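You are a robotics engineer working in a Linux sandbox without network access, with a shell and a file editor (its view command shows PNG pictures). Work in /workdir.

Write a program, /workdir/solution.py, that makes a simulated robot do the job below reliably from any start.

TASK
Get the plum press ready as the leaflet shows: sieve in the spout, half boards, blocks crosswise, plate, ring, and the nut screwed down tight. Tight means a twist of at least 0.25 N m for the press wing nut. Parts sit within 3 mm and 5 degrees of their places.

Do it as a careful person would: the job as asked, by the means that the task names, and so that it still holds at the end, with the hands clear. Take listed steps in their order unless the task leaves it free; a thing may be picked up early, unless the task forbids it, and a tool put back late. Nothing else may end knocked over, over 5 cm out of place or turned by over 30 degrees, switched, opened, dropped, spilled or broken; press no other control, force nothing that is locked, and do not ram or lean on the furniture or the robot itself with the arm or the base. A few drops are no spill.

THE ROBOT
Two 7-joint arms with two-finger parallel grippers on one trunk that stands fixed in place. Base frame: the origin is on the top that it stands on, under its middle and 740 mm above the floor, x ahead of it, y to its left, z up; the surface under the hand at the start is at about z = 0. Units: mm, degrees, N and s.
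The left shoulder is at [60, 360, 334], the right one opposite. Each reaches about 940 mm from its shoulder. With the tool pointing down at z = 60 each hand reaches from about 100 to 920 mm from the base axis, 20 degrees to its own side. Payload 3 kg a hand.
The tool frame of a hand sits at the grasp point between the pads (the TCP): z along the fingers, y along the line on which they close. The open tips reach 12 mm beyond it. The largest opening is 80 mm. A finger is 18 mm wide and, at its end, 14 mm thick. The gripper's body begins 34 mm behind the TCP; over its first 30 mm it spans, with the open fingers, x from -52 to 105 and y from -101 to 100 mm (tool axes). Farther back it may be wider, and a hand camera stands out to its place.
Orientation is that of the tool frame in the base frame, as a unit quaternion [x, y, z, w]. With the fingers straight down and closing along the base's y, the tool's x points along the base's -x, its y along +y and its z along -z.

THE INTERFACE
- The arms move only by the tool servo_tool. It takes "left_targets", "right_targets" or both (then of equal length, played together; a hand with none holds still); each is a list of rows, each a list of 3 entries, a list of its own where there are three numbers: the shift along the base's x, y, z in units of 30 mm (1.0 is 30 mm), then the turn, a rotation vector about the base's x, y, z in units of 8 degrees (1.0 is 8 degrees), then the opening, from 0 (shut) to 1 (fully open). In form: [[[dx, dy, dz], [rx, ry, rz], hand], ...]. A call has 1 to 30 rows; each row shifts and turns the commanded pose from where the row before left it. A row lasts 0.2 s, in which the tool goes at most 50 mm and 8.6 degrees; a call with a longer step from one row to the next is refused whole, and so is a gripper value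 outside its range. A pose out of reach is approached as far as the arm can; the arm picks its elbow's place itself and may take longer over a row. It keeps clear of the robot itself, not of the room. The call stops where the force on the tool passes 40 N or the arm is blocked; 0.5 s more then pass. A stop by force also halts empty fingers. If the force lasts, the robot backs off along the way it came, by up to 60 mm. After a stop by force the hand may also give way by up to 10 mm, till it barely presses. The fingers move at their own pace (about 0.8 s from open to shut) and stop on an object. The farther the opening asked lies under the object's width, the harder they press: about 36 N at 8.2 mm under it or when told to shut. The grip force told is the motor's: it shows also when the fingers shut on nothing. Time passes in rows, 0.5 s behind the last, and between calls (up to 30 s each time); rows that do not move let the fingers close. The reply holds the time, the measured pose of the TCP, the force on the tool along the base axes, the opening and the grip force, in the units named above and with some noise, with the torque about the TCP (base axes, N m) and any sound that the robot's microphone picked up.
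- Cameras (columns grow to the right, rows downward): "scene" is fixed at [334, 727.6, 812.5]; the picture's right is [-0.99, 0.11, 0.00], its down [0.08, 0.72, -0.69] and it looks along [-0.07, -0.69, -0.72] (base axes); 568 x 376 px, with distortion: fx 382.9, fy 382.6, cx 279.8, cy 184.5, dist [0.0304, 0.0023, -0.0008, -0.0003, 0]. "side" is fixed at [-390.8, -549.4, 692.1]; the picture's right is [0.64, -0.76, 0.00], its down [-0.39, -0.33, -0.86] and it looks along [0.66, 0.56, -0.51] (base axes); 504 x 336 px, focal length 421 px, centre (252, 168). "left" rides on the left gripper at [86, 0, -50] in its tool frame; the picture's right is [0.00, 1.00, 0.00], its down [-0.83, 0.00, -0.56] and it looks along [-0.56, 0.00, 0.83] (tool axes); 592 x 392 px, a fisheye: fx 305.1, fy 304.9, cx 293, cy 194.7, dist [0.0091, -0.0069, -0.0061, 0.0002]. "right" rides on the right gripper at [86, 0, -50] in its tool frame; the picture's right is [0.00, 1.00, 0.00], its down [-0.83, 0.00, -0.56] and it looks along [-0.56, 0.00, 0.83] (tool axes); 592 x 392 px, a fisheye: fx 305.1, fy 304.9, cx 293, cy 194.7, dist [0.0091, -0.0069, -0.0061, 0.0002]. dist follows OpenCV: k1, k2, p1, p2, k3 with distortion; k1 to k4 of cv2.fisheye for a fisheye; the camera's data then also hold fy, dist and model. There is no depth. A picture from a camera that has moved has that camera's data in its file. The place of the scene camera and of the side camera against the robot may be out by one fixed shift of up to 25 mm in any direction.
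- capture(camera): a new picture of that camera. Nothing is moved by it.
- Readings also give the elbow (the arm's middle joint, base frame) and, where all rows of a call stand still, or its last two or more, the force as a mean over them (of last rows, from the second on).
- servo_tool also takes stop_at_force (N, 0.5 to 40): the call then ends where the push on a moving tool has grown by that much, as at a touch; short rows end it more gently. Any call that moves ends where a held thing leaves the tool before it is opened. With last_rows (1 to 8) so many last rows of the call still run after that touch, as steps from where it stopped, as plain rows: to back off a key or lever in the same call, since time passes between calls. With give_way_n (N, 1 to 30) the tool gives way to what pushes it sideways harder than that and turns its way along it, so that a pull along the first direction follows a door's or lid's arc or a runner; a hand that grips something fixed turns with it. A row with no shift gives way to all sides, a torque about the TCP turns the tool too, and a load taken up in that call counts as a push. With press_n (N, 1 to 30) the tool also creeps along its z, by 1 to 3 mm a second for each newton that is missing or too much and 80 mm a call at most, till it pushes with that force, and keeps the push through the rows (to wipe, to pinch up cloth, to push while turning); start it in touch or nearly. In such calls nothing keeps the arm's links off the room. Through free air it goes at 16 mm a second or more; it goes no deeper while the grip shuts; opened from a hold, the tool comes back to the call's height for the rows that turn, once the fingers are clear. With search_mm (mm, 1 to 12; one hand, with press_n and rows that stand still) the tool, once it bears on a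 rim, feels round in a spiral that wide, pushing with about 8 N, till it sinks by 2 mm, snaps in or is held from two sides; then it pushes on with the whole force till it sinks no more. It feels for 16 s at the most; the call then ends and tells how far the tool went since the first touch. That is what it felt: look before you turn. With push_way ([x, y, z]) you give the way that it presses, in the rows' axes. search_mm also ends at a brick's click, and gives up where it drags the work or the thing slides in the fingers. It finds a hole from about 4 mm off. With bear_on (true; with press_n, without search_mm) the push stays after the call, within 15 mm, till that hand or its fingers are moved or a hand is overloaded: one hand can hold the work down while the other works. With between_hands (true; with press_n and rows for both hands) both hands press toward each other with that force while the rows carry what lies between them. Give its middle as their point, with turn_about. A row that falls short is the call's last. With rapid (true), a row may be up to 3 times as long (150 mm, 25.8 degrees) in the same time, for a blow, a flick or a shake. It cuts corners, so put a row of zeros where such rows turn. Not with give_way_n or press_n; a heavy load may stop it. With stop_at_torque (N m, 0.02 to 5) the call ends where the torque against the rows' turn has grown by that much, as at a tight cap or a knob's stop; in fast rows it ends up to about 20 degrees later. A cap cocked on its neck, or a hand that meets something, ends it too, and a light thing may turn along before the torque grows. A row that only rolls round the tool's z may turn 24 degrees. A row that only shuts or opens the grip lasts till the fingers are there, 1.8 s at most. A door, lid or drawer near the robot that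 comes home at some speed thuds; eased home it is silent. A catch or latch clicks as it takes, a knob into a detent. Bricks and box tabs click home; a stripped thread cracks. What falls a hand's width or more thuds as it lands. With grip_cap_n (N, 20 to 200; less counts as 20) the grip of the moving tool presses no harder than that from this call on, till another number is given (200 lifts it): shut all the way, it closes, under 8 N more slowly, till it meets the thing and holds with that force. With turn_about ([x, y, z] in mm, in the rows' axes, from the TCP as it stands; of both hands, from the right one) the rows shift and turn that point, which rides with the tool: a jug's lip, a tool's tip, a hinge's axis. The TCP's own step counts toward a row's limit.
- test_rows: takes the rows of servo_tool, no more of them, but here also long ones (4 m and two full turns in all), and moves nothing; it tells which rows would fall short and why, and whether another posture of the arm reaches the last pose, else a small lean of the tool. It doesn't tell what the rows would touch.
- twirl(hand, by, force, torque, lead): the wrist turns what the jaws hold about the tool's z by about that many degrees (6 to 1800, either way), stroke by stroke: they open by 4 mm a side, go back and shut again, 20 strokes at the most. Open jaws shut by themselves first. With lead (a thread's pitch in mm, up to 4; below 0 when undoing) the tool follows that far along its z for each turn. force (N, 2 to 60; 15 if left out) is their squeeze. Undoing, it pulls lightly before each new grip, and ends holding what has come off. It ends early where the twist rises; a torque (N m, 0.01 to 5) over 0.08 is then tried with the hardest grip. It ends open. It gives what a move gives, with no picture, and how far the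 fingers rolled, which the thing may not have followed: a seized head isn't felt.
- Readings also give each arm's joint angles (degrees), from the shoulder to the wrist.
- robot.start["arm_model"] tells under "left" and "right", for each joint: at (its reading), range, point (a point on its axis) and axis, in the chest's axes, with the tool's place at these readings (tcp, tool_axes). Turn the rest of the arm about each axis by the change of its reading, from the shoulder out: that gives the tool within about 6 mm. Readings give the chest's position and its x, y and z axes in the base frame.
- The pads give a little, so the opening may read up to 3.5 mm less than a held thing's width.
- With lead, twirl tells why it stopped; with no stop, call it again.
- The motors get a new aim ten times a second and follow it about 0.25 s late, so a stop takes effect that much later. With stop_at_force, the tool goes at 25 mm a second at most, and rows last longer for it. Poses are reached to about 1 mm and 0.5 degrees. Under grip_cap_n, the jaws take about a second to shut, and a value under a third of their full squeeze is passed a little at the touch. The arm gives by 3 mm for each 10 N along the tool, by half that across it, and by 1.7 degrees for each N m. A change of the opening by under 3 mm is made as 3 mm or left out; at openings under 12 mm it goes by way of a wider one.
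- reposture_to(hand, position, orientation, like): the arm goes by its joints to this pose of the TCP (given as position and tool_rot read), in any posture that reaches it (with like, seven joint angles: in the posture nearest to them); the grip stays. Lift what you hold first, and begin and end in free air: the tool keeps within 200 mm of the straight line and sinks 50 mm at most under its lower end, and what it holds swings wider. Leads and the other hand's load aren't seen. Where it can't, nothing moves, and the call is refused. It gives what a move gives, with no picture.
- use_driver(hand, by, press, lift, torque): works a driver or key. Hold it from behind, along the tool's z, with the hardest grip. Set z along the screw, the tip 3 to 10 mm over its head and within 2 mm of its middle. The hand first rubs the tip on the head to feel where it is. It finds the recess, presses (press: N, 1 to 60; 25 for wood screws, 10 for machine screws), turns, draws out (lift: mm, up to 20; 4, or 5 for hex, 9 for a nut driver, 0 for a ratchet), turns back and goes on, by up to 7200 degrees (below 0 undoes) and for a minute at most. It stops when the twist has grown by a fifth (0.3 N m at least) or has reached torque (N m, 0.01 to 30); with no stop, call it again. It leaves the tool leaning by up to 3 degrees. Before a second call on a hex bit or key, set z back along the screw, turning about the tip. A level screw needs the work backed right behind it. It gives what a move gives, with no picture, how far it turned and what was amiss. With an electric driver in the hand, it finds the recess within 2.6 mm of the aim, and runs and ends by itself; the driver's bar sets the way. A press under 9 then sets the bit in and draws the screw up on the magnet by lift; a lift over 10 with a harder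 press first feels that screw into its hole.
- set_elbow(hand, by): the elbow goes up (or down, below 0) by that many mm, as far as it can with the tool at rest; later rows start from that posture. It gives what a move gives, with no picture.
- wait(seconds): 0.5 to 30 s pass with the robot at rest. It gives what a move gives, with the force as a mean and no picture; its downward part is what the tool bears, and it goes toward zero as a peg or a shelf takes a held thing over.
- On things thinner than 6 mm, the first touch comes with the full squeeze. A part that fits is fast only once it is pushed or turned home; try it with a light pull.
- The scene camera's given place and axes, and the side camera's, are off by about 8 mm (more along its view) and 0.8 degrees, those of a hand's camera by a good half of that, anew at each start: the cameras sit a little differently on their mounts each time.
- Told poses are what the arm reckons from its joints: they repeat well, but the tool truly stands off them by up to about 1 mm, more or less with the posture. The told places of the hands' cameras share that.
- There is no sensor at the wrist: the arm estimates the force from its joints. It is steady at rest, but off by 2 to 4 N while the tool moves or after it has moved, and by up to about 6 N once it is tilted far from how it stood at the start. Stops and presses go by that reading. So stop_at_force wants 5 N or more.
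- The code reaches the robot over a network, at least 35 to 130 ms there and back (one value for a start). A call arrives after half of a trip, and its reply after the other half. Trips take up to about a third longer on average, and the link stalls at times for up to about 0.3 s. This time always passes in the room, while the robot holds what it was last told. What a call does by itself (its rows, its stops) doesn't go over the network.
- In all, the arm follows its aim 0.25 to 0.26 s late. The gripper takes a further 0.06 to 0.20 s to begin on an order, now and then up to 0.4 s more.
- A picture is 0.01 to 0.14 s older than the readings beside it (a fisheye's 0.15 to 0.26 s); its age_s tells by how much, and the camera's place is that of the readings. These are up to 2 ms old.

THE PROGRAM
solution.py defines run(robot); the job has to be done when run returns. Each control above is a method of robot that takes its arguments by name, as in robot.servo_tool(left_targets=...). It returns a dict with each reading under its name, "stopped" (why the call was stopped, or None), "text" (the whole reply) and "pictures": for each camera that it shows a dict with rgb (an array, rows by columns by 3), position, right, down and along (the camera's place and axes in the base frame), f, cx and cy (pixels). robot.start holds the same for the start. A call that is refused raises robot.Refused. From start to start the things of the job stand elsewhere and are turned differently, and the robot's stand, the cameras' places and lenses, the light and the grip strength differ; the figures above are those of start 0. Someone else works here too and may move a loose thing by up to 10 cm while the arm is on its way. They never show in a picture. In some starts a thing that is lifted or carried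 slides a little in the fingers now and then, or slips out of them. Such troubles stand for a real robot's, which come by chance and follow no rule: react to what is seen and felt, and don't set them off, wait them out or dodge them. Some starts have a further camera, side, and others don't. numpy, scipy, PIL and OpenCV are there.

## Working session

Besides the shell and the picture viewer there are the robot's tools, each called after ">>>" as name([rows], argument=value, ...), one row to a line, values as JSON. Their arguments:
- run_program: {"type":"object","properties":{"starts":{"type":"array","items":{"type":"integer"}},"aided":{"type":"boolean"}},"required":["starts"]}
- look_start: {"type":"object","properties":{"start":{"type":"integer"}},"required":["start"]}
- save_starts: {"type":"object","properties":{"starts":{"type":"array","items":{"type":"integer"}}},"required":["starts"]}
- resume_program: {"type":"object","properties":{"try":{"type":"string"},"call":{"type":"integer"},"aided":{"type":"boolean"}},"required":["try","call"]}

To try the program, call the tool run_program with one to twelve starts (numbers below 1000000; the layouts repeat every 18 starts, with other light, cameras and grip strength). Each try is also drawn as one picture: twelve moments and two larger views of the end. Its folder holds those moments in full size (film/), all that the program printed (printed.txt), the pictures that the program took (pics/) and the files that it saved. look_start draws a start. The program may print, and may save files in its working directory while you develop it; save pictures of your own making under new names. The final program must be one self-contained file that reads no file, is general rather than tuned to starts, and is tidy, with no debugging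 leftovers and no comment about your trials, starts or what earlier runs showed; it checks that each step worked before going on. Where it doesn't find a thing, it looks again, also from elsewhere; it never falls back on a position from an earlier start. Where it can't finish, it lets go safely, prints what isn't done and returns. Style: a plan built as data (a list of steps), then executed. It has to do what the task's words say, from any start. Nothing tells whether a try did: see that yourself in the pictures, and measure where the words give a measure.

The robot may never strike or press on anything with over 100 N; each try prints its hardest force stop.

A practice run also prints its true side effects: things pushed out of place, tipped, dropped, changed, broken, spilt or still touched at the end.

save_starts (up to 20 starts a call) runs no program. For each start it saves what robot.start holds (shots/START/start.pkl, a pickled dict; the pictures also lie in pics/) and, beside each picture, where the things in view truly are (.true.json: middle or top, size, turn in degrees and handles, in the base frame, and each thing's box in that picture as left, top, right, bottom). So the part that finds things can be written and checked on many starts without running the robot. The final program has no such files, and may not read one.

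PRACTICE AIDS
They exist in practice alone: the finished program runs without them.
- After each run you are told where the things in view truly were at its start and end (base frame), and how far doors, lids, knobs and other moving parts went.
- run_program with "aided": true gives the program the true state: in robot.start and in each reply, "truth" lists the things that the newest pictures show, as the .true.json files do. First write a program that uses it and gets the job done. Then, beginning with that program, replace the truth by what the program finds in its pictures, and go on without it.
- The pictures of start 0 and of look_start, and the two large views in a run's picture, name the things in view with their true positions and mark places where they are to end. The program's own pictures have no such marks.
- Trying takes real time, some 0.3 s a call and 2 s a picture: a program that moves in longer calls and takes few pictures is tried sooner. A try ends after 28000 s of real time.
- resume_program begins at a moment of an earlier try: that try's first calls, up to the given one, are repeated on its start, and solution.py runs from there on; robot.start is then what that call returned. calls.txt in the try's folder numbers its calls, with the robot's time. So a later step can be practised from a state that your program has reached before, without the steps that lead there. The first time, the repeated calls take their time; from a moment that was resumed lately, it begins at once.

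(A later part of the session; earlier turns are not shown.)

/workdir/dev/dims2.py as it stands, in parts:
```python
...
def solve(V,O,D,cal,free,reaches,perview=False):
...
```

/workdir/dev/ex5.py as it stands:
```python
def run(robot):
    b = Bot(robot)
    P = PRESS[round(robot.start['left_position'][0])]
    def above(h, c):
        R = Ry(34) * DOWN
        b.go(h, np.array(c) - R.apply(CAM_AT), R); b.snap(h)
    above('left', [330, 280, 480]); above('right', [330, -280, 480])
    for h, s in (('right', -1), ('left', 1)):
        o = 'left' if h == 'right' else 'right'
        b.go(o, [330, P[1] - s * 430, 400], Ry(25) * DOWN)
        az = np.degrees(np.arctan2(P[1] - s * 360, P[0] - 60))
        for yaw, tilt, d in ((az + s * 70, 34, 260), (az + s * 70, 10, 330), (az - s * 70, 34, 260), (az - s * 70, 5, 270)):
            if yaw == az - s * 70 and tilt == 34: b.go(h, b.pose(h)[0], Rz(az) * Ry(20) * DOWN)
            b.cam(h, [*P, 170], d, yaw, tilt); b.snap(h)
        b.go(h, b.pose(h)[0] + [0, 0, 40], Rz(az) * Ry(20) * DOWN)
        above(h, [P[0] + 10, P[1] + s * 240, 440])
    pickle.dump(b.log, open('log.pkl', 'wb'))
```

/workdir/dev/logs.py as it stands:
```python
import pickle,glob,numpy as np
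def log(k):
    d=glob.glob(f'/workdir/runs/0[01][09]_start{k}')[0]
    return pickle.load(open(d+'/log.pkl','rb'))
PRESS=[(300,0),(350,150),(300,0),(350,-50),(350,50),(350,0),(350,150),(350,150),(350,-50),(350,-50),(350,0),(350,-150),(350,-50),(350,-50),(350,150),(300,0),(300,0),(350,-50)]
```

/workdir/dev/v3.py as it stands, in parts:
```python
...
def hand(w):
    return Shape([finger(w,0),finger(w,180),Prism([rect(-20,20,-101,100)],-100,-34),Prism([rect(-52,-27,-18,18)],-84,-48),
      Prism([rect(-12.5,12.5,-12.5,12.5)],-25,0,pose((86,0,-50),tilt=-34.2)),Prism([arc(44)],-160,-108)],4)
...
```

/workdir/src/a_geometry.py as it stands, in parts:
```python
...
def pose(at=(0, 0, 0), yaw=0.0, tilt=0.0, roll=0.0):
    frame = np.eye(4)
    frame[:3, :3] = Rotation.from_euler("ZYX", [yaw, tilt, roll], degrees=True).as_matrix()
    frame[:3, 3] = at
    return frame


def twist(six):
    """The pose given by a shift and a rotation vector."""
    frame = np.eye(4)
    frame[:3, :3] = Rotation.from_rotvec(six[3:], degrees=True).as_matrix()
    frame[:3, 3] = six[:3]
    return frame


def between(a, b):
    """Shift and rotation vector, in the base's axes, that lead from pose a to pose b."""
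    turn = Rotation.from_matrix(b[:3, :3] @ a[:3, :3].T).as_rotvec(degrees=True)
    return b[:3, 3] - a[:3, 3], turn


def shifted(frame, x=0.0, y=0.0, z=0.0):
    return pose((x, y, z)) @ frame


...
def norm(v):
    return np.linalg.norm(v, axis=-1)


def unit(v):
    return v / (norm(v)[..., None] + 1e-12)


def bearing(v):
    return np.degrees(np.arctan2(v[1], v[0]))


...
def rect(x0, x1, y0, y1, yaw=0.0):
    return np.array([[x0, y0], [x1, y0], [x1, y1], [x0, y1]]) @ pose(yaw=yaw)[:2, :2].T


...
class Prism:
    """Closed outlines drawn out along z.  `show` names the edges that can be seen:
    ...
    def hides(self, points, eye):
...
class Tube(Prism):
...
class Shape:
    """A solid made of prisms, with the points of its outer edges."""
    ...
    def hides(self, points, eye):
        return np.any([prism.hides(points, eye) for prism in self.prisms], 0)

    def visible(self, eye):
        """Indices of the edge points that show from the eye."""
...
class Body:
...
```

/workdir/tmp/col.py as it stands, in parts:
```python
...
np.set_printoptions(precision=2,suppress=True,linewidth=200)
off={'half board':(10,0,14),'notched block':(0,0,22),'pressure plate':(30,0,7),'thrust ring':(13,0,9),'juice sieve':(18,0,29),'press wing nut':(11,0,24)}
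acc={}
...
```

```bash
cd /workdir; cat > src/b_shapes.py <<'E'
# ---------------------------------------------------------------- the things

SPOUT, SPOUT_TOP, RIM, PLUMS, SPINDLE_TOP = -116.8, 102.0, 174.3, 164.0, 280.6

STAVES = Prism([rect(62, 70.8, -7.15, 7.15, 90 + k * 360 / 22) for k in range(22)], 160, RIM, show="t")
PRESS = Shape([  # the spindle is the z axis, the spout lies toward -x
    STAVES,
    Tube(72.5, 62, 90, RIM - 8, show=""),
    Tube(62, 0, 90, PLUMS, show=""),
    Prism([rect(52, 62, -1.5, 1.5, yaw) for yaw in (90, -90)], PLUMS, RIM, show=""),
    Tube(95.6, 90.5, 80, SPOUT_TOP, show="t"),
    Tube(91, 0, 78, 90, show=""),
    Tube(24, 19.2, 65, SPOUT_TOP, (SPOUT, 0), "tu"),
    Tube(34, 0, 0, 52, (SPOUT, 0), ""),
    Tube(7, 0, PLUMS, SPINDLE_TOP - 3, show="u"),
    Tube(5, 0, SPINDLE_TOP - 3, SPINDLE_TOP, show="t"),
    *[Prism([[(78, 80), (78, 60), (98, 12), (98, 0), (129, 0), (129, 16), (116, 20), (96, 80)]],
            -15, 15, pose(yaw=yaw, roll=90), "") for yaw in (0, 120, -120)],
])
LEAFLET = Shape([Prism([[(0, 0), (193, 0), (134, 265)]], -210, 210, pose(roll=90))], 12)
MAST = Shape([
    Tube(47, 0, 0, 115),
    Prism([rect(-80, 65, -30, 30)], 85, 115),
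    Prism([rect(-20, 20, -20, 20)], 0, 800, pose((-10, 0, 100), tilt=-10)),
], 30)
ARM_FOOT = Shape([Tube(72, 0, 0, 420), Prism([rect(-150, 40, -98, 98)], 0, 20)], 30)

SIEVE = Shape([Tube(22, 14, 18, 29), Tube(15, 0, 0, 18, show="")], 2)
BOARD = Shape([
    Prism([np.vstack([arc(60, -87.1, 87.1, 40), arc(9, 70.5, -70.5, 7)])], 0, 14),
    Prism([rect(30, 43, -17.4, 17.4)], 14, 28),
])
BLOCK = Shape([Prism([[(-52, 0), (52, 0), (52, 22), (46, 22), (46, 17), (18, 17), (18, 22),
                       (-18, 22), (-18, 17), (-46, 17), (-46, 22), (-52, 22)]], -12, 12, pose(roll=90))])
PLATE = Shape([Tube(45, 8, 0, 7), Tube(18, 8, 7, 21)])
RING = Shape([Tube(17, 8.5, 0, 9)], 2)
NUT = Shape([Tube(15, 7.5, 0, 24), Prism([rect(13.5, 29, -4.75, 4.75, 90 * k) for k in range(4)], 8, 23)], 2)


@dataclass(frozen=True)
class Kind:
    name: str
    shape: Shape
    colour: str
    count: int
    period: int  # the turn about its own z after which it looks the same; 0 if it is round


KINDS = {kind.name: kind for kind in (
    Kind("sieve", SIEVE, "warm", 1, 0),
    Kind("board", BOARD, "warm", 2, 360),
    Kind("block", BLOCK, "warm", 6, 180),
    Kind("plate", PLATE, "red", 1, 0),
    Kind("ring", RING, "warm", 1, 0),
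    Kind("nut", NUT, "dark", 1, 90),
)}


@dataclass(eq=False)
class Part(Body):
    kind: Kind
    fit: float = 0.0


# The gripper, in its tool frame.
DOWN = pose(tilt=180)
CAMERA = pose((86, 0, -50), yaw=90, roll=-34.24)


@lru_cache(maxsize=None)
def gripper(opening):
    w = opening / 2
    finger = [(w, 12), (w, -7), (w + 10, -22), (w + 10, -35), (w + 26, -35), (w + 26, -24), (w + 14, -6), (w + 14, 12)]
    return Shape([
        *[Prism([finger], -9, 9, pose(yaw=yaw, roll=90)) for yaw in (90, -90)],
        Prism([[(-19, -34), (-26, -100), (26, -100), (19, -34)]], -101, 101, pose(roll=90)),
    ], 4)


E
cat > src/c_vision.py <<'E'
# ---------------------------------------------------------------- vision

CELL = 2.5  # size of a cell of the top views in which things are searched for
AREA = np.array([-100.0, -800.0]), np.array([850.0, 800.0])


def ramp(value, low, high):
    return np.clip((value - low) / (high - low), 0, 1)


class View:
    """A fisheye picture from a hand.  `mount` is that hand's camera error, shared by its views."""

    def __init__(self, picture, mount, opening):
        axes = np.array([picture["right"], picture["down"], picture["along"]]).T
        self.told = pose(picture["position"])
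        self.told[:3, :3] = Rotation.from_matrix(axes).as_matrix()
        self.mount = mount
        self.gripper = Body(gripper(round(opening)), self.told @ inv(CAMERA))
        self.focal = np.array([picture["f"], picture["fy"]])
        self.centre = np.array([picture["cx"], picture["cy"]])
        self.lens = np.r_[picture["dist"][::-1], 1]
        self.size = np.array(picture["rgb"].shape[1::-1])
        self.rgb = picture["rgb"].astype(np.float32) + 4
        middle = self.rgb[20:260, 60:-60].reshape(-1, 3)
        pale = np.ptp(middle, axis=1) / middle.max(1)
        self.rgb /= np.median(middle[pale <= np.quantile(pale, 0.5)], 0)
        mix = np.array([[0.3, 0.35, 0.15], [0.7, 0, -0.7], [0.4, -0.8, 0.4]], np.float32)
        self.contrast = 110 * self.rgb @ mix.T
        self.colours = self.sort_colours()

    def sort_colours(self):
        rgb = cv2.GaussianBlur(self.rgb, (0, 0), 0.8)
        light = rgb.mean(2)
        r, g, b = np.moveaxis(rgb / (3 * light[..., None]), 2, 0)
        around = cv2.medianBlur(np.clip(100 * light, 1, 255).astype(np.uint8), 91) / 100
        red, warm, green = ramp(r - g, 0.13, 0.21), ramp(r - b, 0.04, 0.12), ramp(g - r, 0.025, 0.065)
        return {"red": red, "warm": warm * (1 - red), "green": green,
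                "dark": ramp(light / around, 0.82, 0.62) * (1 - warm) * (1 - green),
                "white": ramp(light, 1.1, 1.4) * (1 - ramp(r - b, 0.1, 0.16))}

    @property
    def eye(self):
        return (self.told @ self.mount)[:3, 3]

    def project(self, points, nudge=np.eye(4)):
        p = put(inv(self.told @ self.mount @ nudge), points)
        radius = norm(p[..., :2]) + 1e-9
        angle = np.minimum(np.arctan2(radius, p[..., 2]), 1.3)
        return p[..., :2] * (angle * np.polyval(self.lens, angle ** 2) / radius)[..., None] * self.focal + self.centre

    def inside(self, pixels):
        return ((pixels > 5) & (pixels < self.size - 6)).all(-1) & (norm(pixels - self.centre) < 305)

    def shows(self, points, hiders=()):
        clear = self.inside(self.project(points))
        for body in (self.gripper, *hiders):
            clear[clear] = ~body.hides(points[clear], self.eye)
        return clear

    def sample(self, image, points):
        return cv2.remap(image.astype(np.float32), self.project(points).astype(np.float32), None, cv2.INTER_LINEAR)

    def top_view(self, colour, z, hiders):
        """+1 where the level z shows the colour, -1 where it shows another, 0 where it is unseen."""
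        def level(cell):
            x, y = np.meshgrid(*[np.arange(a, b, cell) for a, b in zip(*AREA)], indexing="ij")
            return np.stack([x, y, np.full_like(x, z)], -1)

        coarse, fine = level(4 * CELL), level(CELL)
        seen = self.shows(coarse.reshape(-1, 3) + [1.5 * CELL, 1.5 * CELL, 0], hiders).reshape(coarse.shape[:2])
        return (2 * self.sample(self.colours[colour], fine) - 1) * np.kron(seen, np.ones((4, 4), np.float32))

    def find_edges(self, body, reach, hiders):
        """Looks across each visible edge of the body for the nearest strong edge in the picture.
        Gives the edge points, the pixels found, the edges' normals and the strengths."""
        shape = body.shape
        index = shape.visible(put(inv(body.pose), self.eye))
        outside = shape.points[index] + 0.3 * (shape.face_a[index] + shape.face_b[index])
        index = index[self.shows(put(body.pose, outside), hiders)]
        if not len(index):
            return np.zeros((0, 3)), np.zeros((0, 2)), np.zeros((0, 2)), np.zeros(0)
        points = shape.points[index]
        pixels = self.project(put(body.pose, points))
        along = unit(self.project(put(body.pose, points + 0.3 * shape.ways[index])) - pixels)
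        across = along[:, ::-1] * [1, -1]
        steps = np.arange(-reach - 1.5, reach + 1.51, 0.5)
        line = pixels[:, None] + steps[:, None] * across[:, None]
        profile = np.mean([cv2.remap(self.contrast, (line + k * along[:, None]).astype(np.float32), None,
                                     cv2.INTER_CUBIC, borderMode=cv2.BORDER_REPLICATE) for k in (-1, 0, 1)], 0)
        slope = norm(profile[:, 4:] + profile[:, 3:-1] - profile[:, 1:-3] - profile[:, :-4]) / 2
        peak = (slope[:, 1:-1] >= slope[:, :-2]) & (slope[:, 1:-1] > slope[:, 2:])
        best = (peak * slope[:, 1:-1] / (1 + (steps[3:-3] / (0.6 * reach)) ** 2)).argmax(1)
        a, b, c = (slope[np.arange(len(best)), best + k] for k in range(3))
        offset = steps[best + 3] + 0.25 * np.clip((a - c) / (a - 2 * b + c - 1e-6), -1, 1)
        return points, pixels + offset[:, None] * across, across, b * peak.any(1)


def settle(views, body, slack, reaches, hiders=(), about=None, calibrate=False):
    """Moves the body till its edges lie on those in the pictures, and tells which share of them do.
    `slack` is the doubt in its six freedoms, taken in the frame `about`.  With `calibrate`
    the mount of the views' camera is fitted too."""
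    about = pose(body.middle) if about is None else about
    held = inv(about) @ body.pose
    doubt = np.r_[slack, np.multiply([6, 6, 6, 0.8, 0.8, 0.8], calibrate)] + 1e-4
    free = np.flatnonzero(doubt > 1e-3)
    moved, probes = np.zeros(12), np.eye(12)[free] * 0.01
    for reach in reaches:
        matrix, vector = np.diag(doubt[free] ** -2), moved[free] / doubt[free] ** 2
        matches = []
        for view in views:
            points, found, across, strength = view.find_edges(body, reach, hiders)

            def misses(change):
                where = about @ twist((moved + change)[:6]) @ held
                return ((view.project(put(where, points), twist(change[6:])) - found) * across).sum(1)

            miss = misses(np.zeros(12))
            slopes = np.array([(misses(probe) - miss) / 0.01 for probe in probes])
            weight = ramp(strength, 4, 19) / (1 + (miss / (0.25 * reach)) ** 2)
            matrix, vector = matrix + (slopes * weight) @ slopes.T, vector + slopes @ (weight * miss)
            matches += list((strength > 7) & (np.abs(miss) < 1))
        step = np.zeros(12)
        step[free] = -np.linalg.solve(matrix, vector)
        moved += step
        body.pose = about @ twist(moved[:6]) @ held
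        views[0].mount[:] = views[0].mount @ twist(step[6:])
    return sum(matches) / max(len(matches), 30)


def stencil(half, inside, margin):
    """Weights that add up to 1 over a top view with the colour on `inside(points)` and none around."""
    axis = np.arange(-half, half + 0.1, CELL)
    grid = np.stack(np.meshgrid(axis, axis, [0], indexing="ij"), -1).reshape(-1, 3)
    body = inside(grid).reshape(len(axis), -1)
    gap = cv2.distanceTransform((~body).astype(np.uint8), cv2.DIST_L2, 5) * CELL
    rim = (gap > margin[0]) & (gap < margin[1])
    return (0.5 * body / body.sum() - 0.5 * rim / rim.sum()).astype(np.float32)


def matches(layers, yaws, least, spacing):
    """The poses at which the stencils of the (top view, stencil) layers fit best, best first."""
    best, best_yaw = -1.0, 0.0
    for yaw in yaws:
        score = 0
        for top_view, weights in layers:
            middle = (len(weights) - 1) / 2
            turn = cv2.getRotationMatrix2D((middle, middle), yaw, 1)
            score += cv2.filter2D(top_view, -1, cv2.warpAffine(weights, turn, weights.shape),
                                  borderType=cv2.BORDER_CONSTANT) / len(layers)
        best, best_yaw = np.maximum(best, score), np.where(score > best, yaw, best_yaw)
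    peaks = (best > least) & (best >= cv2.dilate(best, np.ones((int(spacing / CELL) | 1,) * 2)))
    cells = sorted(map(tuple, np.argwhere(peaks)), key=lambda cell: -best[cell])
    return [(pose((*(AREA[0] + CELL * np.array(cell)), 0), best_yaw[cell]), best[cell]) for cell in cells]


def pooled(views, colour, z, hiders):
    layers = [view.top_view(colour, z, hiders) for view in views]
    return (np.sum(layers, 0) / np.maximum(np.count_nonzero(layers, 0), 1)).astype(np.float32)


def find_press(views, hiders):
    def radius(points):
        return norm(points[:, :2])

    staves = stencil(90, lambda p: np.abs(radius(p) - 64) < 7, (4, 12))
    tray = stencil(160, lambda p: (np.abs(radius(p) - 89) < 7) | (norm(p - [SPOUT, 0, 0]) < 24), (4, 14))
    layers = [(pooled(views, "warm", RIM, hiders), staves), (pooled(views, "green", SPOUT_TOP, hiders), tray)]
    found = matches(layers, range(0, 360, 6), 0.2, 100)
    return found and (Body(PRESS, found[0][0]), found[0][1])


def find_leaflet(views, hiders):
    """Matches the white face of the leaflet at several levels."""
    layers = []
    for z in (5, 40, 90, 140):
        x = z * 134 / 265
        weights = stencil(270, lambda p: (np.abs(p[:, 0] - x - 10) < 10) & (np.abs(p[:, 1]) < 210), (3, 20))
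        if z > 5:
            ends = np.abs(np.arange(-270, 270.1, CELL)) > 185
            level = np.abs(np.arange(-270, 270.1, CELL) - x - 10) < 10
            weights = weights * np.outer(level, ends)
            weights = np.where(weights > 0, weights / weights.clip(0).sum(), weights / -weights.clip(None, 0).sum()) / 2
        else:
            weights = weights * (np.arange(-270, 270.1, CELL) < x + 20)[:, None]
            weights = np.where(weights > 0, weights, weights / -weights.clip(None, 0).sum() / 2)
        layers += [(pooled(views, "white", z, hiders), weights.astype(np.float32))] * (3 if z == 5 else 1)
    found = matches(layers, range(-60, 61, 2), 0.2, 100)
    return found and (Body(LEAFLET, found[0][0]), found[0][1])


E
cat > dev/build.py <<'E'
import glob,sys
out=sys.argv[1] if len(sys.argv)>1 else '/workdir/dev/sol.py'
open(out,'w').write(''.join(open(f).read() for f in sorted(glob.glob('/workdir/src/*.py'))+sys.argv[2:]))
E
python dev/build.py; cat > tmp/t1.py <<'E'
import sys,time; sys.path.insert(0,'dev')
from logs import log, PRESS as PT
from sol import *
np.set_printoptions(precision=2,suppress=True,linewidth=200)
print(CAMERA)
FIX=[Body(MAST,pose())]+[Body(ARM_FOOT,pose((60,s*360,0))) for s in (1,-1)]
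def views(k):
    L=log(k); m={'left':np.eye(4),'right':np.eye(4)}; tr={}
    for l in L:
        for t in l['truth']: tr[(t['name'],*t['centre'])]=t
    return [View(p,m[h],80) for l in L for h,p in l['pictures'].items()],m,list(tr.values())
if __name__=='__main__':
  for k in range(18):
    V,m,tr=views(k); t0=time.time()
    P,s=find_press(V[:2],FIX); t1=time.time()
    out=[k,P.pose[:2,3]-PT[k],round(bearing(P.pose[:,0])),round(s,2)]
    for h,vs in (('right',V[2:6]),('left',V[7:11])):
        Q=Body(PRESS,P.pose.copy())
        settle(vs,Q,[10,10,0,0,0,3],[10,8,6],calibrate=False)
        f=settle(vs,Q,[10,10,0,0,0,3],[8,6,5,4,3,2,2],calibrate=True)
        out+=[h,Q.pose[:2,3]-PT[k],round(bearing(Q.pose[:,0]),1),round(f,2),np.r_[between(np.eye(4),m[h])]]
    print(*out,round(t1-t0,1),round(time.time()-t1,1))
E
python tmp/t1.py
```

```text
[[  0.    -0.83  -0.56  86.  ]
 [  1.     0.     0.     0.  ]
 [  0.    -0.56   0.83 -50.  ]
 [  0.     0.     0.     1.  ]]
0 [-5.  5.] 0 0.3 right [-3.06  3.73] -0.3 0.57 [ 0.4  -1.84 -1.25 -0.62 -0.12  0.61] left [-0.91  5.03] 0.6 0.6 [ 0.52 -1.83  0.02  0.04 -0.06 -0.67] 1.1 0.5
1 [-2.5  0. ] 0 0.3 right [-0.92 -0.33] 0.1 0.67 [ 0.82 -4.87 -6.91 -0.36 -0.38 -0.57] left [ 0.47 -0.77] 0.1 0.93 [ 1.32  1.72 -4.78 -0.36 -0.02  0.18] 1.0 0.5
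2 [ 0.  -2.5] 0 0.38 right [-0.85  0.13] -1.3 0.54 [ 0.01  1.84 -5.79 -0.11  0.14  1.03] left [ 0.15 -0.17] 0.3 0.93 [ 0.36 -3.34  1.78 -0.04  0.19 -0.09] 1.1 0.5
3 [-2.5 -2.5] 0 0.42 right [2.04 0.07] 1.5 0.71 [-2.83 -1.59  1.8  -0.5   0.9  -1.49] left [-0.51 -1.14] -0.6 0.61 [ 1.07 -3.61  3.43 -0.04 -0.31  0.03] 1.1 0.5
4 [-2.5  5. ] 0 0.24 right [-0.61  2.72] -0.5 0.34 [ 0.75 -0.28 -5.62 -0.33  0.13  0.19] left [-0.24 -0.06] -0.4 0.82 [ 2.9   1.16 -2.73  0.14 -0.33  0.22] 1.1 0.5
5 [ 0.  -7.5] 0 0.35 right [-0.92 -4.31] -1.3 0.3 [-3.14  0.23 -3.34 -0.24  0.56  0.66] left [-0.65 -3.53] 0.0 0.45 [ 4.4   3.98  2.48  0.91 -0.95  0.43] 1.1 0.5
6 [ 0. -5.] 0 0.39 right [1.09 0.5 ] -0.1 0.88 [ 1.08 -0.01 -3.99  0.12  0.12  0.  ] left [-0.45 -0.12] -0.1 0.89 [ 3.47 -2.36  1.61 -0.02 -0.28  0.26] 1.1 0.5
7 [-5.  0.] 0 0.39 right [-0.89 -0.01] 0.3 0.83 [-1.9   0.88 -0.23 -0.31  0.03 -0.42] left [ 0.23 -0.41] -0.1 0.85 [ 0.5   0.44 -2.51 -0.53  0.13  0.13] 1.1 0.5
8 [-2.5 -2.5] 0 0.44 right [-0.88 -0.  ] -0.1 0.9 [ 0.61 -0.23 -3.87 -0.06  0.12  0.15] left [-3.08 -1.3 ] 1.7 0.39 [-0.03  1.28 -6.53  0.42  0.46 -1.5 ] 1.1 0.5
9 [-2.5  5. ] 0 0.42 right [-0.3   1.81] -1.6 0.35 [-1.26 -0.84 -4.71  0.03 -0.27  1.52] left [-1.    0.18] -0.1 0.69 [-1.59 -2.7  -4.11 -0.24  0.26 -0.13] 1.1 0.5
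10 [-2.5  2.5] 0 0.39 right [0.54 1.4 ] -0.0 0.89 [1.29 2.62 8.52 0.17 0.12 0.42] left [-0.75  0.18] -0.4 0.78 [ 0.44 -3.42  0.07 -0.42  0.04  0.23] 1.1 0.5
11 [ 2.5 -7.5] 0 0.29 right [ 2.47 -3.06] -0.1 0.5 [-3.02 -0.34 -1.67 -0.08  0.58  0.2 ] left [-0.92 -5.25] -0.2 0.6 [-0.3  -0.27 -8.27  0.53 -0.1   0.71] 1.1 0.5
12 [-5.  0.] 0 0.42 right [1.31 0.52] 0.5 0.88 [-1.25  0.09 -7.6   0.07  0.14 -0.68] left [-1.38 -1.04] 0.1 0.61 [ 1.75  2.02 -3.76 -0.11  0.17 -0.19] 1.1 0.5
13 [0. 5.] 0 0.38 right [-0.17  4.16] 0.8 0.47 [-2.97 -3.68  1.45 -0.84  0.36 -0.74] left [2.72 3.98] 1.3 0.43 [ 0.19 -1.75 -0.41  0.02 -0.03 -1.02] 1.1 0.5
14 [-5.  -2.5] 0 0.36 right [-1.31 -0.1 ] 0.1 0.89 [-1.15 -1.56 -1.98 -0.35  0.28  0.09] left [-0.57  0.23] -0.2 0.71 [ 1.71 -0.55 -7.71 -0.65  0.33  0.63] 1.1 0.5
15 [0.  2.5] 0 0.37 right [1.75 3.19] 0.5 0.4 [ 0.53 -0.33  1.62 -0.23  0.41 -0.64] left [0.52 0.68] -1.6 0.78 [ 5.6  -1.37 -2.53 -0.11 -0.8   1.48] 1.1 0.5
16 [ 2.5 -5. ] 0 0.42 right [ 0.6  -0.22] -0.1 0.86 [-1.66 -4.64  0.09 -0.79  0.21  0.26] left [ 2.  -2.4] 0.4 0.64 [-1.51 -2.3   4.86 -0.16  0.54 -0.18] 1.1 0.5
17 [-2.5 -5. ] 0 0.33 right [-4.13 -3.24] -0.9 0.52 [-2.29  0.2  -1.58 -0.4   0.59  1.13] left [ 0.52 -4.41] -0.2 0.54 [ 0.92 -1.81 -0.02 -0.12  0.38  0.41] 1.1 0.5
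```

```bash
cd /workdir; python - <<'E'
import re
s=open('src/c_vision.py').read()
a=s.index('    def find_edges'); b=s.index('def stencil')
s=s[:a]+'''    def find_edges(self, body, sweep, reach, hiders):
        """Looks across each visible edge of the body for a strong edge in the picture: all together
        may lie `sweep` pixels off, each one `reach` more.  Gives the edge points, the pixels found,
        the edges' normals, how far each find strays from the others, and its strength."""
        shape = body.shape
        index = shape.visible(put(inv(body.pose), self.eye))
        outside = shape.points[index] + 0.3 * (shape.face_a[index] + shape.face_b[index])
        index = index[self.shows(put(body.pose, outside), hiders)]
        if len(index) < 10:
            return None
        points, rows = shape.points[index], np.arange(len(index))
        pixels = self.project(put(body.pose, points))
        along = unit(self.project(put(body.pose, points + 0.3 * shape.ways[index])) - pixels)
        across = along[:, ::-1] * [1, -1]

        steps = np.arange(-sweep - reach - 1.5, sweep + reach + 1.51, 0.5)
        line = pixels[:, None] + steps[:, None] * across[:, None]
        profile = np.mean([cv2.remap(self.contrast, (line + k * along[:, None]).astype(np.float32), None,
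                                     cv2.INTER_CUBIC, borderMode=cv2.BORDER_REPLICATE) for k in (-1, 0, 1)], 0)
        slope = norm(profile[:, 4:] + profile[:, 3:-1] - profile[:, 1:-3] - profile[:, :-4]) / 2
        steps = steps[2:-2]

        shifts = np.array(list(product(np.arange(-sweep, sweep + 1), repeat=2)))
        offsets = shifts[norm(shifts) <= sweep] @ across.T
        votes = np.sqrt(slope)[rows, np.round(2 * (offsets - steps[0])).astype(int)].sum(1)
        common = offsets[votes.argmax()]

        stray = steps[1:-1] - common[:, None]
        peak = (slope[:, 1:-1] >= slope[:, :-2]) & (slope[:, 1:-1] > slope[:, 2:]) & (np.abs(stray) <= reach)
        best = (peak * slope[:, 1:-1] / (1 + (stray / (0.6 * reach)) ** 2)).argmax(1)
        a, b, c = (slope[rows, best + k] for k in range(3))
        offset = steps[best + 1] + 0.25 * np.clip((a - c) / (a - 2 * b + c - 1e-6), -1, 1)
        return points, pixels + offset[:, None] * across, across, offset - common, b * peak.any(1)


def settle(views, body, slack, sweep, hiders=(), about=None, calibrate=False):
    """Moves the body till its edges lie on those in the pictures, and tells which share of them do.
    `slack` is the doubt in its six freedoms, taken in the frame `about`.  With `calibrate`
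    the mount of the views' camera is fitted too."""
    about = pose(body.middle) if about is None else about
    held = inv(about) @ body.pose
    doubt = np.r_[slack, np.multiply([5, 5, 5, 0.5, 0.5, 0.5], calibrate)] / 2
    free = np.flatnonzero(doubt)
    moved, probes = np.zeros(12), np.eye(12)[free] * 0.01
    for sweep, reach in ((sweep, 5), (sweep // 2, 4), (sweep // 3, 4), (0, 3), (0, 3), (0, 2), (0, 2)):
        matrix, vector = np.diag(doubt[free] ** -2), moved[free] / doubt[free] ** 2
        matched = []
        for view in views:
            edges = view.find_edges(body, sweep, reach, hiders)
            if edges is None:
                continue
            points, found, across, stray, strength = edges

            def misses(change):
                where = about @ twist((moved + change)[:6]) @ held
                return ((view.project(put(where, points), twist(change[6:])) - found) * across).sum(1)

            miss = misses(np.zeros(12))
            slopes = np.array([(misses(probe) - miss) / 0.01 for probe in probes])
            weight = ramp(strength, 4, 19) / (1 + (stray / (0.3 * reach)) ** 2)
            matrix, vector = matrix + (slopes * weight) @ slopes.T, vector + slopes @ (weight * miss)
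            matched += list((strength > 7) & (np.abs(miss) < 1))
        step = np.zeros(12)
        step[free] = -np.linalg.solve(matrix, vector)
        moved += step
        body.pose = about @ twist(moved[:6]) @ held
        views[0].mount[:] = views[0].mount @ twist(step[6:])
    return sum(matched) / max(len(matched), 30)


'''+s[b:]
open('src/c_vision.py','w').write(s)
s=open('tmp/t1.py').read()
s=s.replace('''        settle(vs,Q,[10,10,0,0,0,3],[10,8,6],calibrate=False)
        f=settle(vs,Q,[10,10,0,0,0,3],[8,6,5,4,3,2,2],calibrate=True)''','''        f=settle(vs,Q,[10,10,0,0,0,3],24,calibrate=True)''').replace("print(CAMERA)\n","")
open('tmp/t1.py','w').write(s)
E
python dev/build.py; python tmp/t1.py
```

```text
0 [-5.  5.] 0 0.3 right [0.39 0.14] -0.6 0.88 [-1.82  2.92 -0.06 -0.49 -0.17  0.74] left [ 0.28 -0.01] -0.1 0.93 [-4.13 -2.31  0.18 -0.01 -0.13  0.02] 1.1 0.6
1 [-2.5  0. ] 0 0.3 right [ 0.23 -0.61] 0.1 0.88 [-0.11 -6.36 -7.11 -0.48 -0.33 -0.52] left [ 0.45 -0.74] 0.2 0.93 [ 1.21  1.76 -4.74 -0.35  0.01  0.11] 1.1 0.5
2 [ 0.  -2.5] 0 0.38 right [0.95 1.31] -0.1 0.78 [ 2.11  3.67 -5.14 -0.09  0.14  0.  ] left [ 0.15 -0.17] 0.3 0.93 [ 0.4  -3.34  1.78 -0.04  0.18 -0.07] 1.1 0.5
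3 [-2.5 -2.5] 0 0.42 right [2.12 0.32] 0.5 0.73 [-1.91 -1.32  2.25 -0.46  0.71 -0.58] left [-0.4  -0.99] -0.8 0.79 [ 0.99 -5.22  5.09 -0.24 -0.33  0.13] 1.1 0.5
4 [-2.5  5. ] 0 0.24 right [-0.84  0.22] -0.4 0.86 [ 2.1   3.25 -7.23 -0.15  0.26  0.19] left [-0.13 -0.07] -0.2 0.83 [ 2.61  1.27 -2.67  0.16 -0.25  0.04] 1.1 0.5
5 [ 0.  -7.5] 0 0.35 right [0.32 1.91] -0.3 0.82 [ 2.16  1.83 -5.4  -0.5   0.14 -0.  ] left [ 0.1  -0.16] 0.2 0.86 [ 1.44 -5.26  9.39 -0.53 -0.42  0.33] 1.1 0.5
6 [ 0. -5.] 0 0.39 right [1.08 0.49] -0.1 0.88 [ 1.09 -0.03 -3.98  0.12  0.12 -0.01] left [-0.42 -0.1 ] -0.0 0.9 [ 3.28 -2.    1.82  0.06 -0.23  0.14] 1.1 0.5
7 [-5.  0.] 0 0.39 right [-0.84 -0.09] 0.1 0.85 [-1.64  1.33 -0.02 -0.23 -0.03 -0.29] left [ 0.27 -0.38] -0.0 0.85 [ 0.51  0.48 -2.4  -0.53  0.13  0.05] 1.1 0.6
8 [-2.5 -2.5] 0 0.44 right [-0.87  0.  ] -0.1 0.9 [ 0.59 -0.19 -3.86 -0.05  0.13  0.12] left [-0.23  0.48] 0.5 0.87 [ 2.88 -5.58 -1.03 -0.39  0.62 -0.87] 1.1 0.5
9 [-2.5  5. ] 0 0.42 right [-0.05 -0.14] 0.0 0.83 [-4.1   0.53 -4.8   0.31 -0.26  0.06] left [ 0.26 -1.21] -0.5 0.56 [ 2.36 -3.72 -4.88 -0.47 -0.17  0.05] 1.1 0.5
10 [-2.5  2.5] 0 0.39 right [0.84 1.54] 0.3 0.78 [-0.11  2.15  8.39  0.03  0.45 -0.  ] left [0.32 0.04] -0.4 0.75 [ 2.05 -4.24 -0.04 -0.51 -0.08  0.21] 1.1 0.5
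11 [ 2.5 -7.5] 0 0.29 right [-0.3   0.35] -0.5 0.85 [-1.65 -4.36 -1.94 -0.1   0.6   0.59] left [ 0.05 -0.34] -0.0 0.9 [-2.87 -4.74 -9.15  0.48 -0.06  0.5 ] 1.1 0.5
12 [-5.  0.] 0 0.42 right [1.42 0.5 ] 0.3 0.89 [-0.99  0.09 -7.59  0.07  0.07 -0.44] left [0.53 0.12] -0.1 0.85 [ 2.98  3.82 -2.23 -0.19  0.09  0.15] 1.0 0.5
13 [0. 5.] 0 0.38 right [-0.18  1.19] -0.3 0.78 [-5.04 -0.51  3.7  -0.36  0.15  0.21] left [1.31 0.29] -0.2 0.9 [-4.02 -4.11  4.37  0.24  0.25  0.21] 1.0 0.5
14 [-5.  -2.5] 0 0.36 right [-1.31 -0.1 ] 0.1 0.89 [-1.13 -1.52 -1.97 -0.34  0.28  0.09] left [-0.29  0.64] -0.1 0.93 [ 1.76  1.01 -7.84 -0.43  0.35  0.63] 1.1 0.5
15 [0.  2.5] 0 0.37 right [0.73 0.3 ] -0.2 0.79 [ 1.62 -3.    6.07 -0.64  0.92 -0.29] left [0.72 0.53] -1.1 0.78 [ 5.44 -1.96 -2.48 -0.2  -0.72  1.07] 1.1 0.5
16 [ 2.5 -5. ] 0 0.42 right [ 0.62 -0.22] -0.1 0.86 [-1.63 -4.48  0.14 -0.75  0.2   0.23] left [-0.18 -0.74] 0.3 0.93 [ 1.13 -3.38  4.93 -0.03  0.44  0.09] 1.1 0.5
17 [-2.5 -5. ] 0 0.33 right [-0.83 -0.12] 0.0 0.9 [ 1.54  2.54 -0.89 -0.31  0.61  0.29] left [0.02 0.09] -0.2 0.87 [ 5.72 -0.84 -0.12 -0.04  0.34  0.44] 1.1 0.5
```

```bash
cd /workdir; cat > tmp/t2.py <<'E'
from t1 import *
import copy
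E=[]
for k in range(18):
    V,m,tr=views(k); L=log(k)
    P,s=find_press(V[:2],FIX); out=[k]
    for h,ii in (('right',[2,3,4,5,1,6]),('left',[7,8,9,10,0,11])):
        vs=[V[i] for i in ii]
        Q=Body(PRESS,P.pose.copy())
        f=settle(vs[:4],Q,[10,10,0,0,0,3],24,calibrate=True)
        f=settle(vs,Q,[10,10,0,0,0,3],6,calibrate=True)
        f=settle(vs,Q,[10,10,0,0,0,3],3,calibrate=True)
        pv=[]
        for v in vs[:4]:
            R=Body(PRESS,Q.pose.copy()); g=settle([v],R,[3,3,3,0,0,2],3); pv.append(np.r_[between(Q.pose,R.pose)][[0,1,2,5]])
        E.append(np.r_[Q.pose[:2,3]-PT[k],bearing(Q.pose[:,0])])
        print(k,h,Q.pose[:2,3]-PT[k],round(bearing(Q.pose[:,0]),1),round(f,2),np.r_[between(np.eye(4),m[h])].round(1),'|',*np.round(pv,1),[list(L[i]['pictures'].values())[0]['age_s'] for i in ii[:1]])
print(np.std(E,0))
E
python tmp/t2.py
```

```text
0 right [0.3  0.13] -0.2 0.89 [-2.7  3.1 -0.4 -0.5  0.   0.5] | [ 0.3 -0.1 -0.3  0. ] [-0.7  0.6  0.   0. ] [-0.8  0.   0.5 -0.2] [ 0.5 -0.1 -0.2 -0.1] [0.218]
0 left [0.16 0.07] 0.1 0.89 [-4.3 -2.6 -0.1 -0.1 -0.1 -0.2] | [-0.  -0.2  0.   0. ] [-0.2 -0.   0.9 -0.1] [-0.  -0.2 -0.1  0.1] [ 0.1  0.3  0.  -0.1] [0.165]
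1 right [ 0.23 -0.55] 0.2 0.88 [-0.8 -6.5 -7.  -0.5 -0.2 -0.6] | [ 0.3  0.3 -0.9 -0. ] [-0.8 -0.2  0.5  0.1] [-0.1  0.  -0.4 -0.1] [ 0.2 -0.2  0.3  0.1] [0.22]
1 left [ 0.43 -0.7 ] 0.2 0.89 [ 1.6  1.  -5.2 -0.5 -0.1  0.1] | [-0.1 -0.1  0.1  0. ] [ 0.3  0.   0.5 -0.1] [-0.1 -0.4  0.1  0.1] [ 0.1  0.5  0.3 -0. ] [0.221]
2 right [0.94 1.22] 0.1 0.82 [ 2.4  3.7 -5.  -0.1  0.1 -0.2] | [ 0.6  0.6 -0.9 -0.3] [-0.7 -0.6 -1.  -0. ] [-0.2  0.4 -0.5  0.1] [ 0.3 -0.9 -0.8 -0.1] [0.174]
2 left [ 0.09 -0.03] 0.4 0.88 [ 1.7 -3.4  1.1 -0.  -0.1 -0.2] | [0.  0.1 0.4 0. ] [-0.2 -0.9  0.5 -0. ] [ 0.  -0.   0.8 -0. ] [0.1 0.2 0.6 0. ] [0.22]
3 right [1.84 0.28] -0.2 0.68 [-0.4 -1.5  2.  -0.5  0.5  0.2] | [ 0.8  0.7 -0.7 -0.2] [-0.8 -0.5 -0.2  0.1] [0.4 0.2 0.3 0.2] [-0.8 -0.8  1.   0.1] [0.222]
3 left [ 0.06 -0.9 ] 0.4 0.78 [-0.4 -6.1  4.8 -0.4 -0.1 -1.1] | [ 0.1 -0.6  0.6  0.3] [-0.4  0.4  0.5  0. ] [ 0.5 -0.  -0.1 -0.2] [-1.1  0.1  1.8 -0.1] [0.234]
4 right [-0.79  0.21] 0.1 0.88 [ 1.8  3.5 -7.4 -0.1  0.3 -0.2] | [ 0.5  0.3 -0.4 -0.3] [-1.1  0.1 -0.2  0. ] [-0.6 -0.2 -0.1  0.1] [ 0.7  0.2  0.2 -0. ] [0.184]
4 left [-0.24  0.06] -0.0 0.76 [ 4.   0.8 -3.3  0.1 -0.5 -0.2] | [ 0.6 -0.6  0.2  0.1] [-0.6  0.1  0.2 -0.1] [-0.1 -0.   0.6 -0.1] [0.4 0.3 1.1 0.4] [0.204]
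5 right [0.01 1.61] 0.0 0.83 [ 1.6  1.5 -5.9 -0.6  0.3 -0.3] | [ 0.8  1.   0.3 -0.1] [-0.7 -0.3 -0.1  0.1] [ 0.   0.2  0.3 -0.1] [ 0.  -0.3  0.3 -0. ] [0.225]
5 left [ 0.23 -0.12] 0.3 0.79 [ 1.3 -5.1  9.5 -0.5 -0.4  0.3] | [ 0.5 -0.1 -0.  -0. ] [-1.   0.  -1.  -0.1] [-0.2 -0.1 -0.1  0. ] [ 0.2  0.1 -0.2  0. ] [0.192]
6 right [1.08 0.49] -0.0 0.88 [ 1.2 -0.3 -3.8  0.1  0.1 -0.1] | [-0.2  0.2 -0.1 -0.1] [ 0.8 -0.5 -1.3 -0.1] [0.1 0.  0.4 0. ] [-0.2  0.1 -0.3  0.2] [0.215]
6 left [-0.47 -0.1 ] 0.0 0.88 [ 3.5 -2.2  1.4  0.  -0.3  0.1] | [ 0.6 -0.1  0.4  0. ] [-1.1 -0.2  0.4 -0.2] [-0.1 -0.4  0.3  0. ] [ 0.   0.3 -0.7  0.1] [0.153]
7 right [-0.8  -0.12] -0.1 0.79 [-3.1  0.6 -0.3 -0.4  0.2  0. ] | [ 0.3  0.2 -0.3 -0.1] [-0.2 -0.2 -0.9  0.2] [-0.3  0.2  0.2 -0.1] [ 0.6 -0.6  0.6  0. ] [0.234]
7 left [ 0.27 -0.37] -0.1 0.84 [ 0.9  0.5 -2.7 -0.5  0.1  0.1] | [ 0.5 -0.3 -0.4  0. ] [-0.6  0.2 -0.  -0.1] [-0.2 -0.4  0.3  0.1] [0.3 0.8 0.6 0. ] [0.246]
8 right [-0.91 -0.04] -0.2 0.9 [ 0.7 -0.  -4.  -0.   0.1  0.2] | [ 0.3  0.  -0.3  0. ] [-0.6  0.1 -0.4  0.1] [-0.1  0.4 -0.1 -0.1] [ 0.2 -0.4 -0.1 -0. ] [0.228]
8 left [-0.34  0.44] 0.0 0.83 [ 4.9 -6.  -1.5 -0.5  0.2 -0.5] | [ 0.5 -0.  -0.4  0.1] [-0.8 -0.3  0.  -0.2] [-0.7  0.   0.7  0.1] [0.9 0.3 0.7 0.1] [0.24]
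9 right [-0.1  -0.27] -0.0 0.82 [-4.4 -0.1 -5.1  0.2 -0.2  0.1] | [ 0.1  0.7 -0.6 -0.1] [ 0.2 -0.6 -0.3 -0. ] [-0.1  0.3  0.5  0.1] [ 0.3 -0.5  0.5 -0.1] [0.178]
9 left [ 0.19 -0.55] 0.0 0.58 [ 1.6 -6.8 -5.2 -1.  -0.1 -0.4] | [ 0.  -2.7  1.2  0.5] [-1.2  1.9  0.6  0.4] [ 0.1  0.4  1.3 -0. ] [-0.2 -0.2  1.8  0.1] [0.247]
10 right [0.57 1.4 ] -0.2 0.86 [1.2 2.9 8.9 0.2 0.2 0.5] | [ 0.2  0.1 -0.2  0. ] [-0.5  0.2  0.3 -0.1] [0.2 0.2 0.4 0. ] [-0.1 -0.2  0.1  0.1] [0.17]
10 left [0.1  0.24] -0.0 0.76 [ 2.  -5.  -0.4 -0.7 -0.1 -0.2] | [ 1.2 -1.2 -0.4  0.2] [-1.2  0.5 -0.1  0.1] [-0.1 -0.3  0.4 -0.2] [0.2 0.5 0.3 0.1] [0.212]
11 right [-0.29  0.22] -0.2 0.88 [-2.1 -3.9 -2.1  0.   0.7  0.3] | [ 0.5  0.5  0.4 -0. ] [-1.4  0.2  0.5  0.2] [-0.3 -0.1 -0.1 -0.1] [ 0.2  0.   0.2 -0.2] [0.253]
11 left [ 0.03 -0.31] 0.1 0.87 [-2.  -4.9 -9.5  0.4 -0.2  0.3] | [ 0.2 -0.6  0.1  0.1] [-0.2  0.4  0.  -0.1] [ 0.  -0.1  0.1  0.1] [ 0.1  0.4  0.6 -0. ] [0.195]
12 right [1.55 0.41] -0.3 0.82 [-0.1  0.1 -7.6  0.1 -0.1  0.2] | [ 0.3  0.3 -0.  -0.1] [-0.8 -0.8  0.2  0. ] [ 0.1  0.1 -0.1 -0. ] [-0.  -0.3  0.1 -0. ] [0.225]
12 left [0.52 0.07] 0.1 0.83 [ 3.6  3.1 -2.7 -0.3 -0.1 -0.1] | [-0.4 -0.3 -0.  -0. ] [ 0.8  0.2  0.2 -0.2] [ 0.1 -0.6  0.2 -0. ] [-0.1  1.4  0.5 -0.2] [0.227]
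13 right [-0.17  1.13] -0.2 0.8 [-5.1 -0.6  3.7 -0.4  0.2  0.2] | [ 0.6  0.3 -0.4  0. ] [-1.2 -0.1 -1.4  0.1] [-0.3  0.2 -0.2 -0.2] [ 0.2 -0.2 -0.3  0. ] [0.194]
13 left [1.39 0.24] 0.4 0.79 [-1.7 -4.9  3.3  0.1 -0.2 -0.4] | [-0.   0.2  0.5 -0. ] [-0.2 -1.   1.  -0.1] [ 0.4 -0.2  1.2  0.1] [-0.5  0.7  1.2 -0.2] [0.218]
14 right [-1.27 -0.06] -0.0 0.88 [-1.2 -1.6 -1.9 -0.4  0.3  0.2] | [ 0.  -0.1 -0.2  0. ] [ 0.   0.1 -0.3  0.1] [-0.1  0.3  0.1 -0.1] [ 0.3 -0.5 -0.1 -0.1] [0.19]
14 left [-0.4   0.55] 0.3 0.88 [ 1.8  0.8 -8.3 -0.5  0.3  0.3] | [ 0.3 -0.1  0.6 -0.1] [-0.7 -0.4  0.6 -0.2] [ 0.2 -0.1 -0.5  0.1] [-0.1  0.3  0.5  0.1] [0.16]
15 right [0.61 0.19] -0.0 0.83 [ 2.  -2.9  6.5 -0.6  0.9 -0.4] | [ 0.6  0.5 -1.  -0.1] [-1.  -0.7 -0.7  0.1] [-0.   0.4 -0.2 -0.1] [ 0.  -0.5 -0.4 -0.1] [0.175]
15 left [0.3  0.42] 0.3 0.71 [ 4.2 -2.6 -3.  -0.3 -0.5 -0.3] | [ 1.2 -1.9  1.1  0.4] [-0.6  0.2  0.4  0. ] [ 0.3 -0.4 -0.  -0.1] [-0.5  0.6  0.  -0.1] [0.246]
16 right [ 0.36 -0.33] 0.1 0.82 [-2.3 -4.5 -0.4 -0.8  0.4  0.1] | [ 0.9  0.8  0.6 -0.1] [-0.9 -0.1  0.6  0.1] [-0.1  0.1  0.2 -0.1] [ 0.2 -0.3  0.4 -0. ] [0.163]
16 left [-0.19 -0.69] 0.1 0.85 [ 2.3 -3.4  4.4 -0.   0.2  0.2] | [ 0.3  0.1  0.3 -0. ] [-0.8 -0.7  0.3 -0.2] [-0.  -0.1  0.4  0.1] [ 0.2  0.3  0.6 -0. ] [0.171]
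17 right [-0.9  -0.22] -0.1 0.88 [ 1.7  2.3 -1.1 -0.4  0.6  0.4] | [ 0.4  0.3  0.2 -0.1] [-0.6 -0.1 -0.1  0. ] [-0.2  0.1 -0.1 -0. ] [ 0.2 -0.1 -0.1  0. ] [0.196]
17 left [-0.03 -0.02] -0.4 0.76 [ 5.9 -0.9  0.2 -0.1  0.3  0.7] | [ 0.3 -0.2 -0.2  0.3] [-0.7  0.3  0.5 -0.2] [ 0.3  0.2 -0.9 -0.3] [-0.2 -0.1  0.5  0.1] [0.184]
[0.67 0.56 0.2 ]
```

```bash
cd /workdir; cat >> src/c_vision.py <<'E'
def colour_match(view, part, hiders):
    """The shares of the part's outline that have its colour just inside and just outside."""
    pixels = view.project(put(part.pose, part.shape.points))
    (x0, y0), (x1, y1) = np.clip([pixels.min(0) - 12, pixels.max(0) + 12], 0, view.size - 1).astype(int)
    return x0, y0, x1, y1


@lru_cache(maxsize=None)
def footprint(kind, rest):
    body = Body(kind.shape, resting(kind, rest))
    return stencil(85, lambda p: body.hides(p - UP, 1e4 * UP), (4, 11))


def resting(kind, rest):
    """The pose of a part that lies on the table at the origin, turned by (tilt, roll)."""
    turn = pose(tilt=rest[0], roll=rest[1])
    points = put(turn, kind.shape.points)
    return shifted(turn, *-put(turn, kind.shape.middle)[:2], -min(points[:, 2].min(), put(turn, np.zeros(3))[2]))


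def find_parts(view, kind, hiders, rest=(0, 0)):
    """Everything on the table that looks like this kind of part."""
    lying = resting(kind, rest)
    top_view = view.top_view(kind.colour, 1.3 * put(lying, kind.shape.middle)[2], hiders)
    parts = []
    for place, score in matches([(top_view, footprint(kind, rest))], range(0, kind.period or 1, 10), 0.3, 20)[:14]:
        part = Part(kind.shape, place @ lying, kind)
        part.fit = settle([view], part, [8, 8, 0, 0, 0, 15 * (kind.period > 0)], 6, hiders)
        part.score = score
        parts.append(part)
    return parts


E
python dev/build.py; cat > tmp/t3.py <<'E'
from t1 import *
import pickle
NM={'half board':'board','notched block':'block','pressure plate':'plate','thrust ring':'ring','juice sieve':'sieve','press wing nut':'nut'}
def calib(k):
    V,m,tr=views(k)
    P,s=find_press(V[:2],FIX)
    for h,ii in (('right',[2,3,4,5,1,6]),('left',[7,8,9,10,0,11])):
        vs=[V[i] for i in ii]
        settle(vs[:4],P,[10,10,0,0,0,3],24,calibrate=True)
        settle(vs,P,[10,10,0,0,0,3],6,calibrate=True)
    return V,P,tr
if __name__=='__main__':
  rows=[]
  for k in range(18):
    V,P,tr=calib(k)
    t0=time.time()
    r=find_leaflet([V[i] for i in (0,1,6,11)],FIX+[P]); t1=time.time()
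    lt=[t for t in tr if 'leaf' in t['name']]
    Lf=r[0]; a=np.r_[put(Lf.pose,np.array([96.5,0,0]))[:2],bearing(Lf.pose[:,0])]
    f=settle([V[i] for i in (0,1,6,11)],Lf,[10,10,0,0,0,3],8,[P]); b=np.r_[put(Lf.pose,np.array([96.5,0,0]))[:2],bearing(Lf.pose[:,0])]
    tt=np.r_[lt[0]['centre'][:2],lt[0]['yaw']+90] if lt else 0
    print(k,'leaflet',round(r[1],2),a-tt,round(f,2),b-tt,round(t1-t0,1),flush=True)
    for i in (6,11):
        for kind in KINDS.values():
            for p in find_parts(V[i],kind,FIX+[P,Lf]):
                d=[norm(p.middle[:2]-t['centre'][:2]) for t in tr if NM.get(t['name'])==kind.name]
                rows.append((k,i,kind.name,p.score,p.fit,min(d),*p.middle[:2]))
  pickle.dump(rows,open('tmp/rows.pkl','wb'))
  for n in KINDS:
    a=np.array([r[3:6] for r in rows if r[2]==n]); g=a[:,2]<3.5
    print(n,'true',g.sum(),'score',np.percentile(a[g,0],[0,10,50]),'fit',np.percentile(a[g,1],[0,10,50]),'err',np.percentile(a[g,2],[50,90]),'false',(~g).sum(),np.percentile(a[~g,0],[50,90,100]) if (~g).any() else '',np.percentile(a[~g,1],[50,90,100]) if (~g).any() else '')
E
time python tmp/t3.py
```

```text
0 leaflet 0.76 [-2.87  2.15  0.  ] 0.83 [ 0.87 -1.43 -0.13] 3.4
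1 leaflet 0.54 [-1.   1.5  0. ] 0.66 [ 2.86 -0.46 -0.29] 3.6
2 leaflet 0.59 [-2.  3.  0.] 0.78 [ 2.28  2.62 -0.11] 3.0
3 leaflet 0.39 [-19.87  98.85  -2.  ] 0.35 [-14.68  84.83  -1.63] 3.1
4 leaflet 0.45 [-3.94  3.57  0.  ] 0.65 [ 1.45  0.31 -0.22] 3.2
5 leaflet 0.6 [-8.11  4.94  2.  ] 0.72 [ 1.58  1.09 -0.01] 3.3
6 leaflet 0.38 [1.26 2.1  1.  ] 0.72 [1.86 1.64 0.33] 3.3
7 leaflet 0.51 [-4.97  8.24  2.  ] 0.7 [ 2.42 -1.06 -0.09] 3.3
8 leaflet 0.65 [-2.44  0.93 -1.  ] 0.88 [ 3.06 -0.15 -0.49] 3.1
9 leaflet 0.67 [-4.32  4.5   1.  ] 0.85 [1.29 4.03 0.7 ] 3.0
10 leaflet 0.63 [-5.74  2.27  2.  ] 0.84 [2.1  1.58 0.4 ] 3.2
11 leaflet 0.51 [-1.5  0.5  0. ] 0.81 [2.43 0.12 0.02] 3.0
12 leaflet 0.45 [-0.47  1.76  1.  ] 0.72 [2.62 0.96 0.33] 3.4
13 leaflet 0.72 [-1.24  5.27  0.  ] 0.63 [3.23 2.72 0.09] 3.0
14 leaflet 0.49 [-2.24  0.77 -1.  ] 0.86 [ 1.44  0.44 -0.33] 3.0
15 leaflet 0.7 [-2.72  4.82  0.  ] 0.59 [2.49 2.61 0.5 ] 3.1
16 leaflet 0.71 [-4.24  3.73  2.  ] 0.71 [2.1  0.84 0.81] 3.1
17 leaflet 0.39 [-2.24  1.23  1.  ] 0.68 [3.57 1.54 0.34] 3.1
sieve true 28 score [0.57 0.6  0.7 ] fit [0.78 0.87 0.92] err [1.58 2.9 ] false 476 [0.58 0.63 0.72] [0.33 0.52 0.97]
board true 51 score [0.53 0.68 0.94] fit [0.73 0.87 0.93] err [1.54 2.78] false 453 [0.55 0.63 0.9 ] [0.27 0.45 0.97]
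block true 137 score [0.45 0.53 0.81] fit [0.67 0.79 0.9 ] err [1.52 2.88] false 367 [0.52 0.56 0.82] [0.25 0.48 0.97]
plate true 27 score [0.36 0.74 0.92] fit [0.75 0.79 0.89] err [1.66 2.82] false 134 [0.33 0.43 0.93] [0.2  0.25 0.91]
ring true 19 score [0.49 0.82 0.96] fit [0.63 0.83 0.93] err [0.97 2.05] false 484 [0.53 0.65 0.68] [0.4  0.56 0.71]
nut true 29 score [0.46 0.54 0.64] fit [0.41 0.71 0.81] err [1.63 3.16] false 114 [0.39 0.44 0.55] [0.11 0.36 0.8 ]
real	3m1.152s
user	3m8.938s
sys	0m1.123s
```

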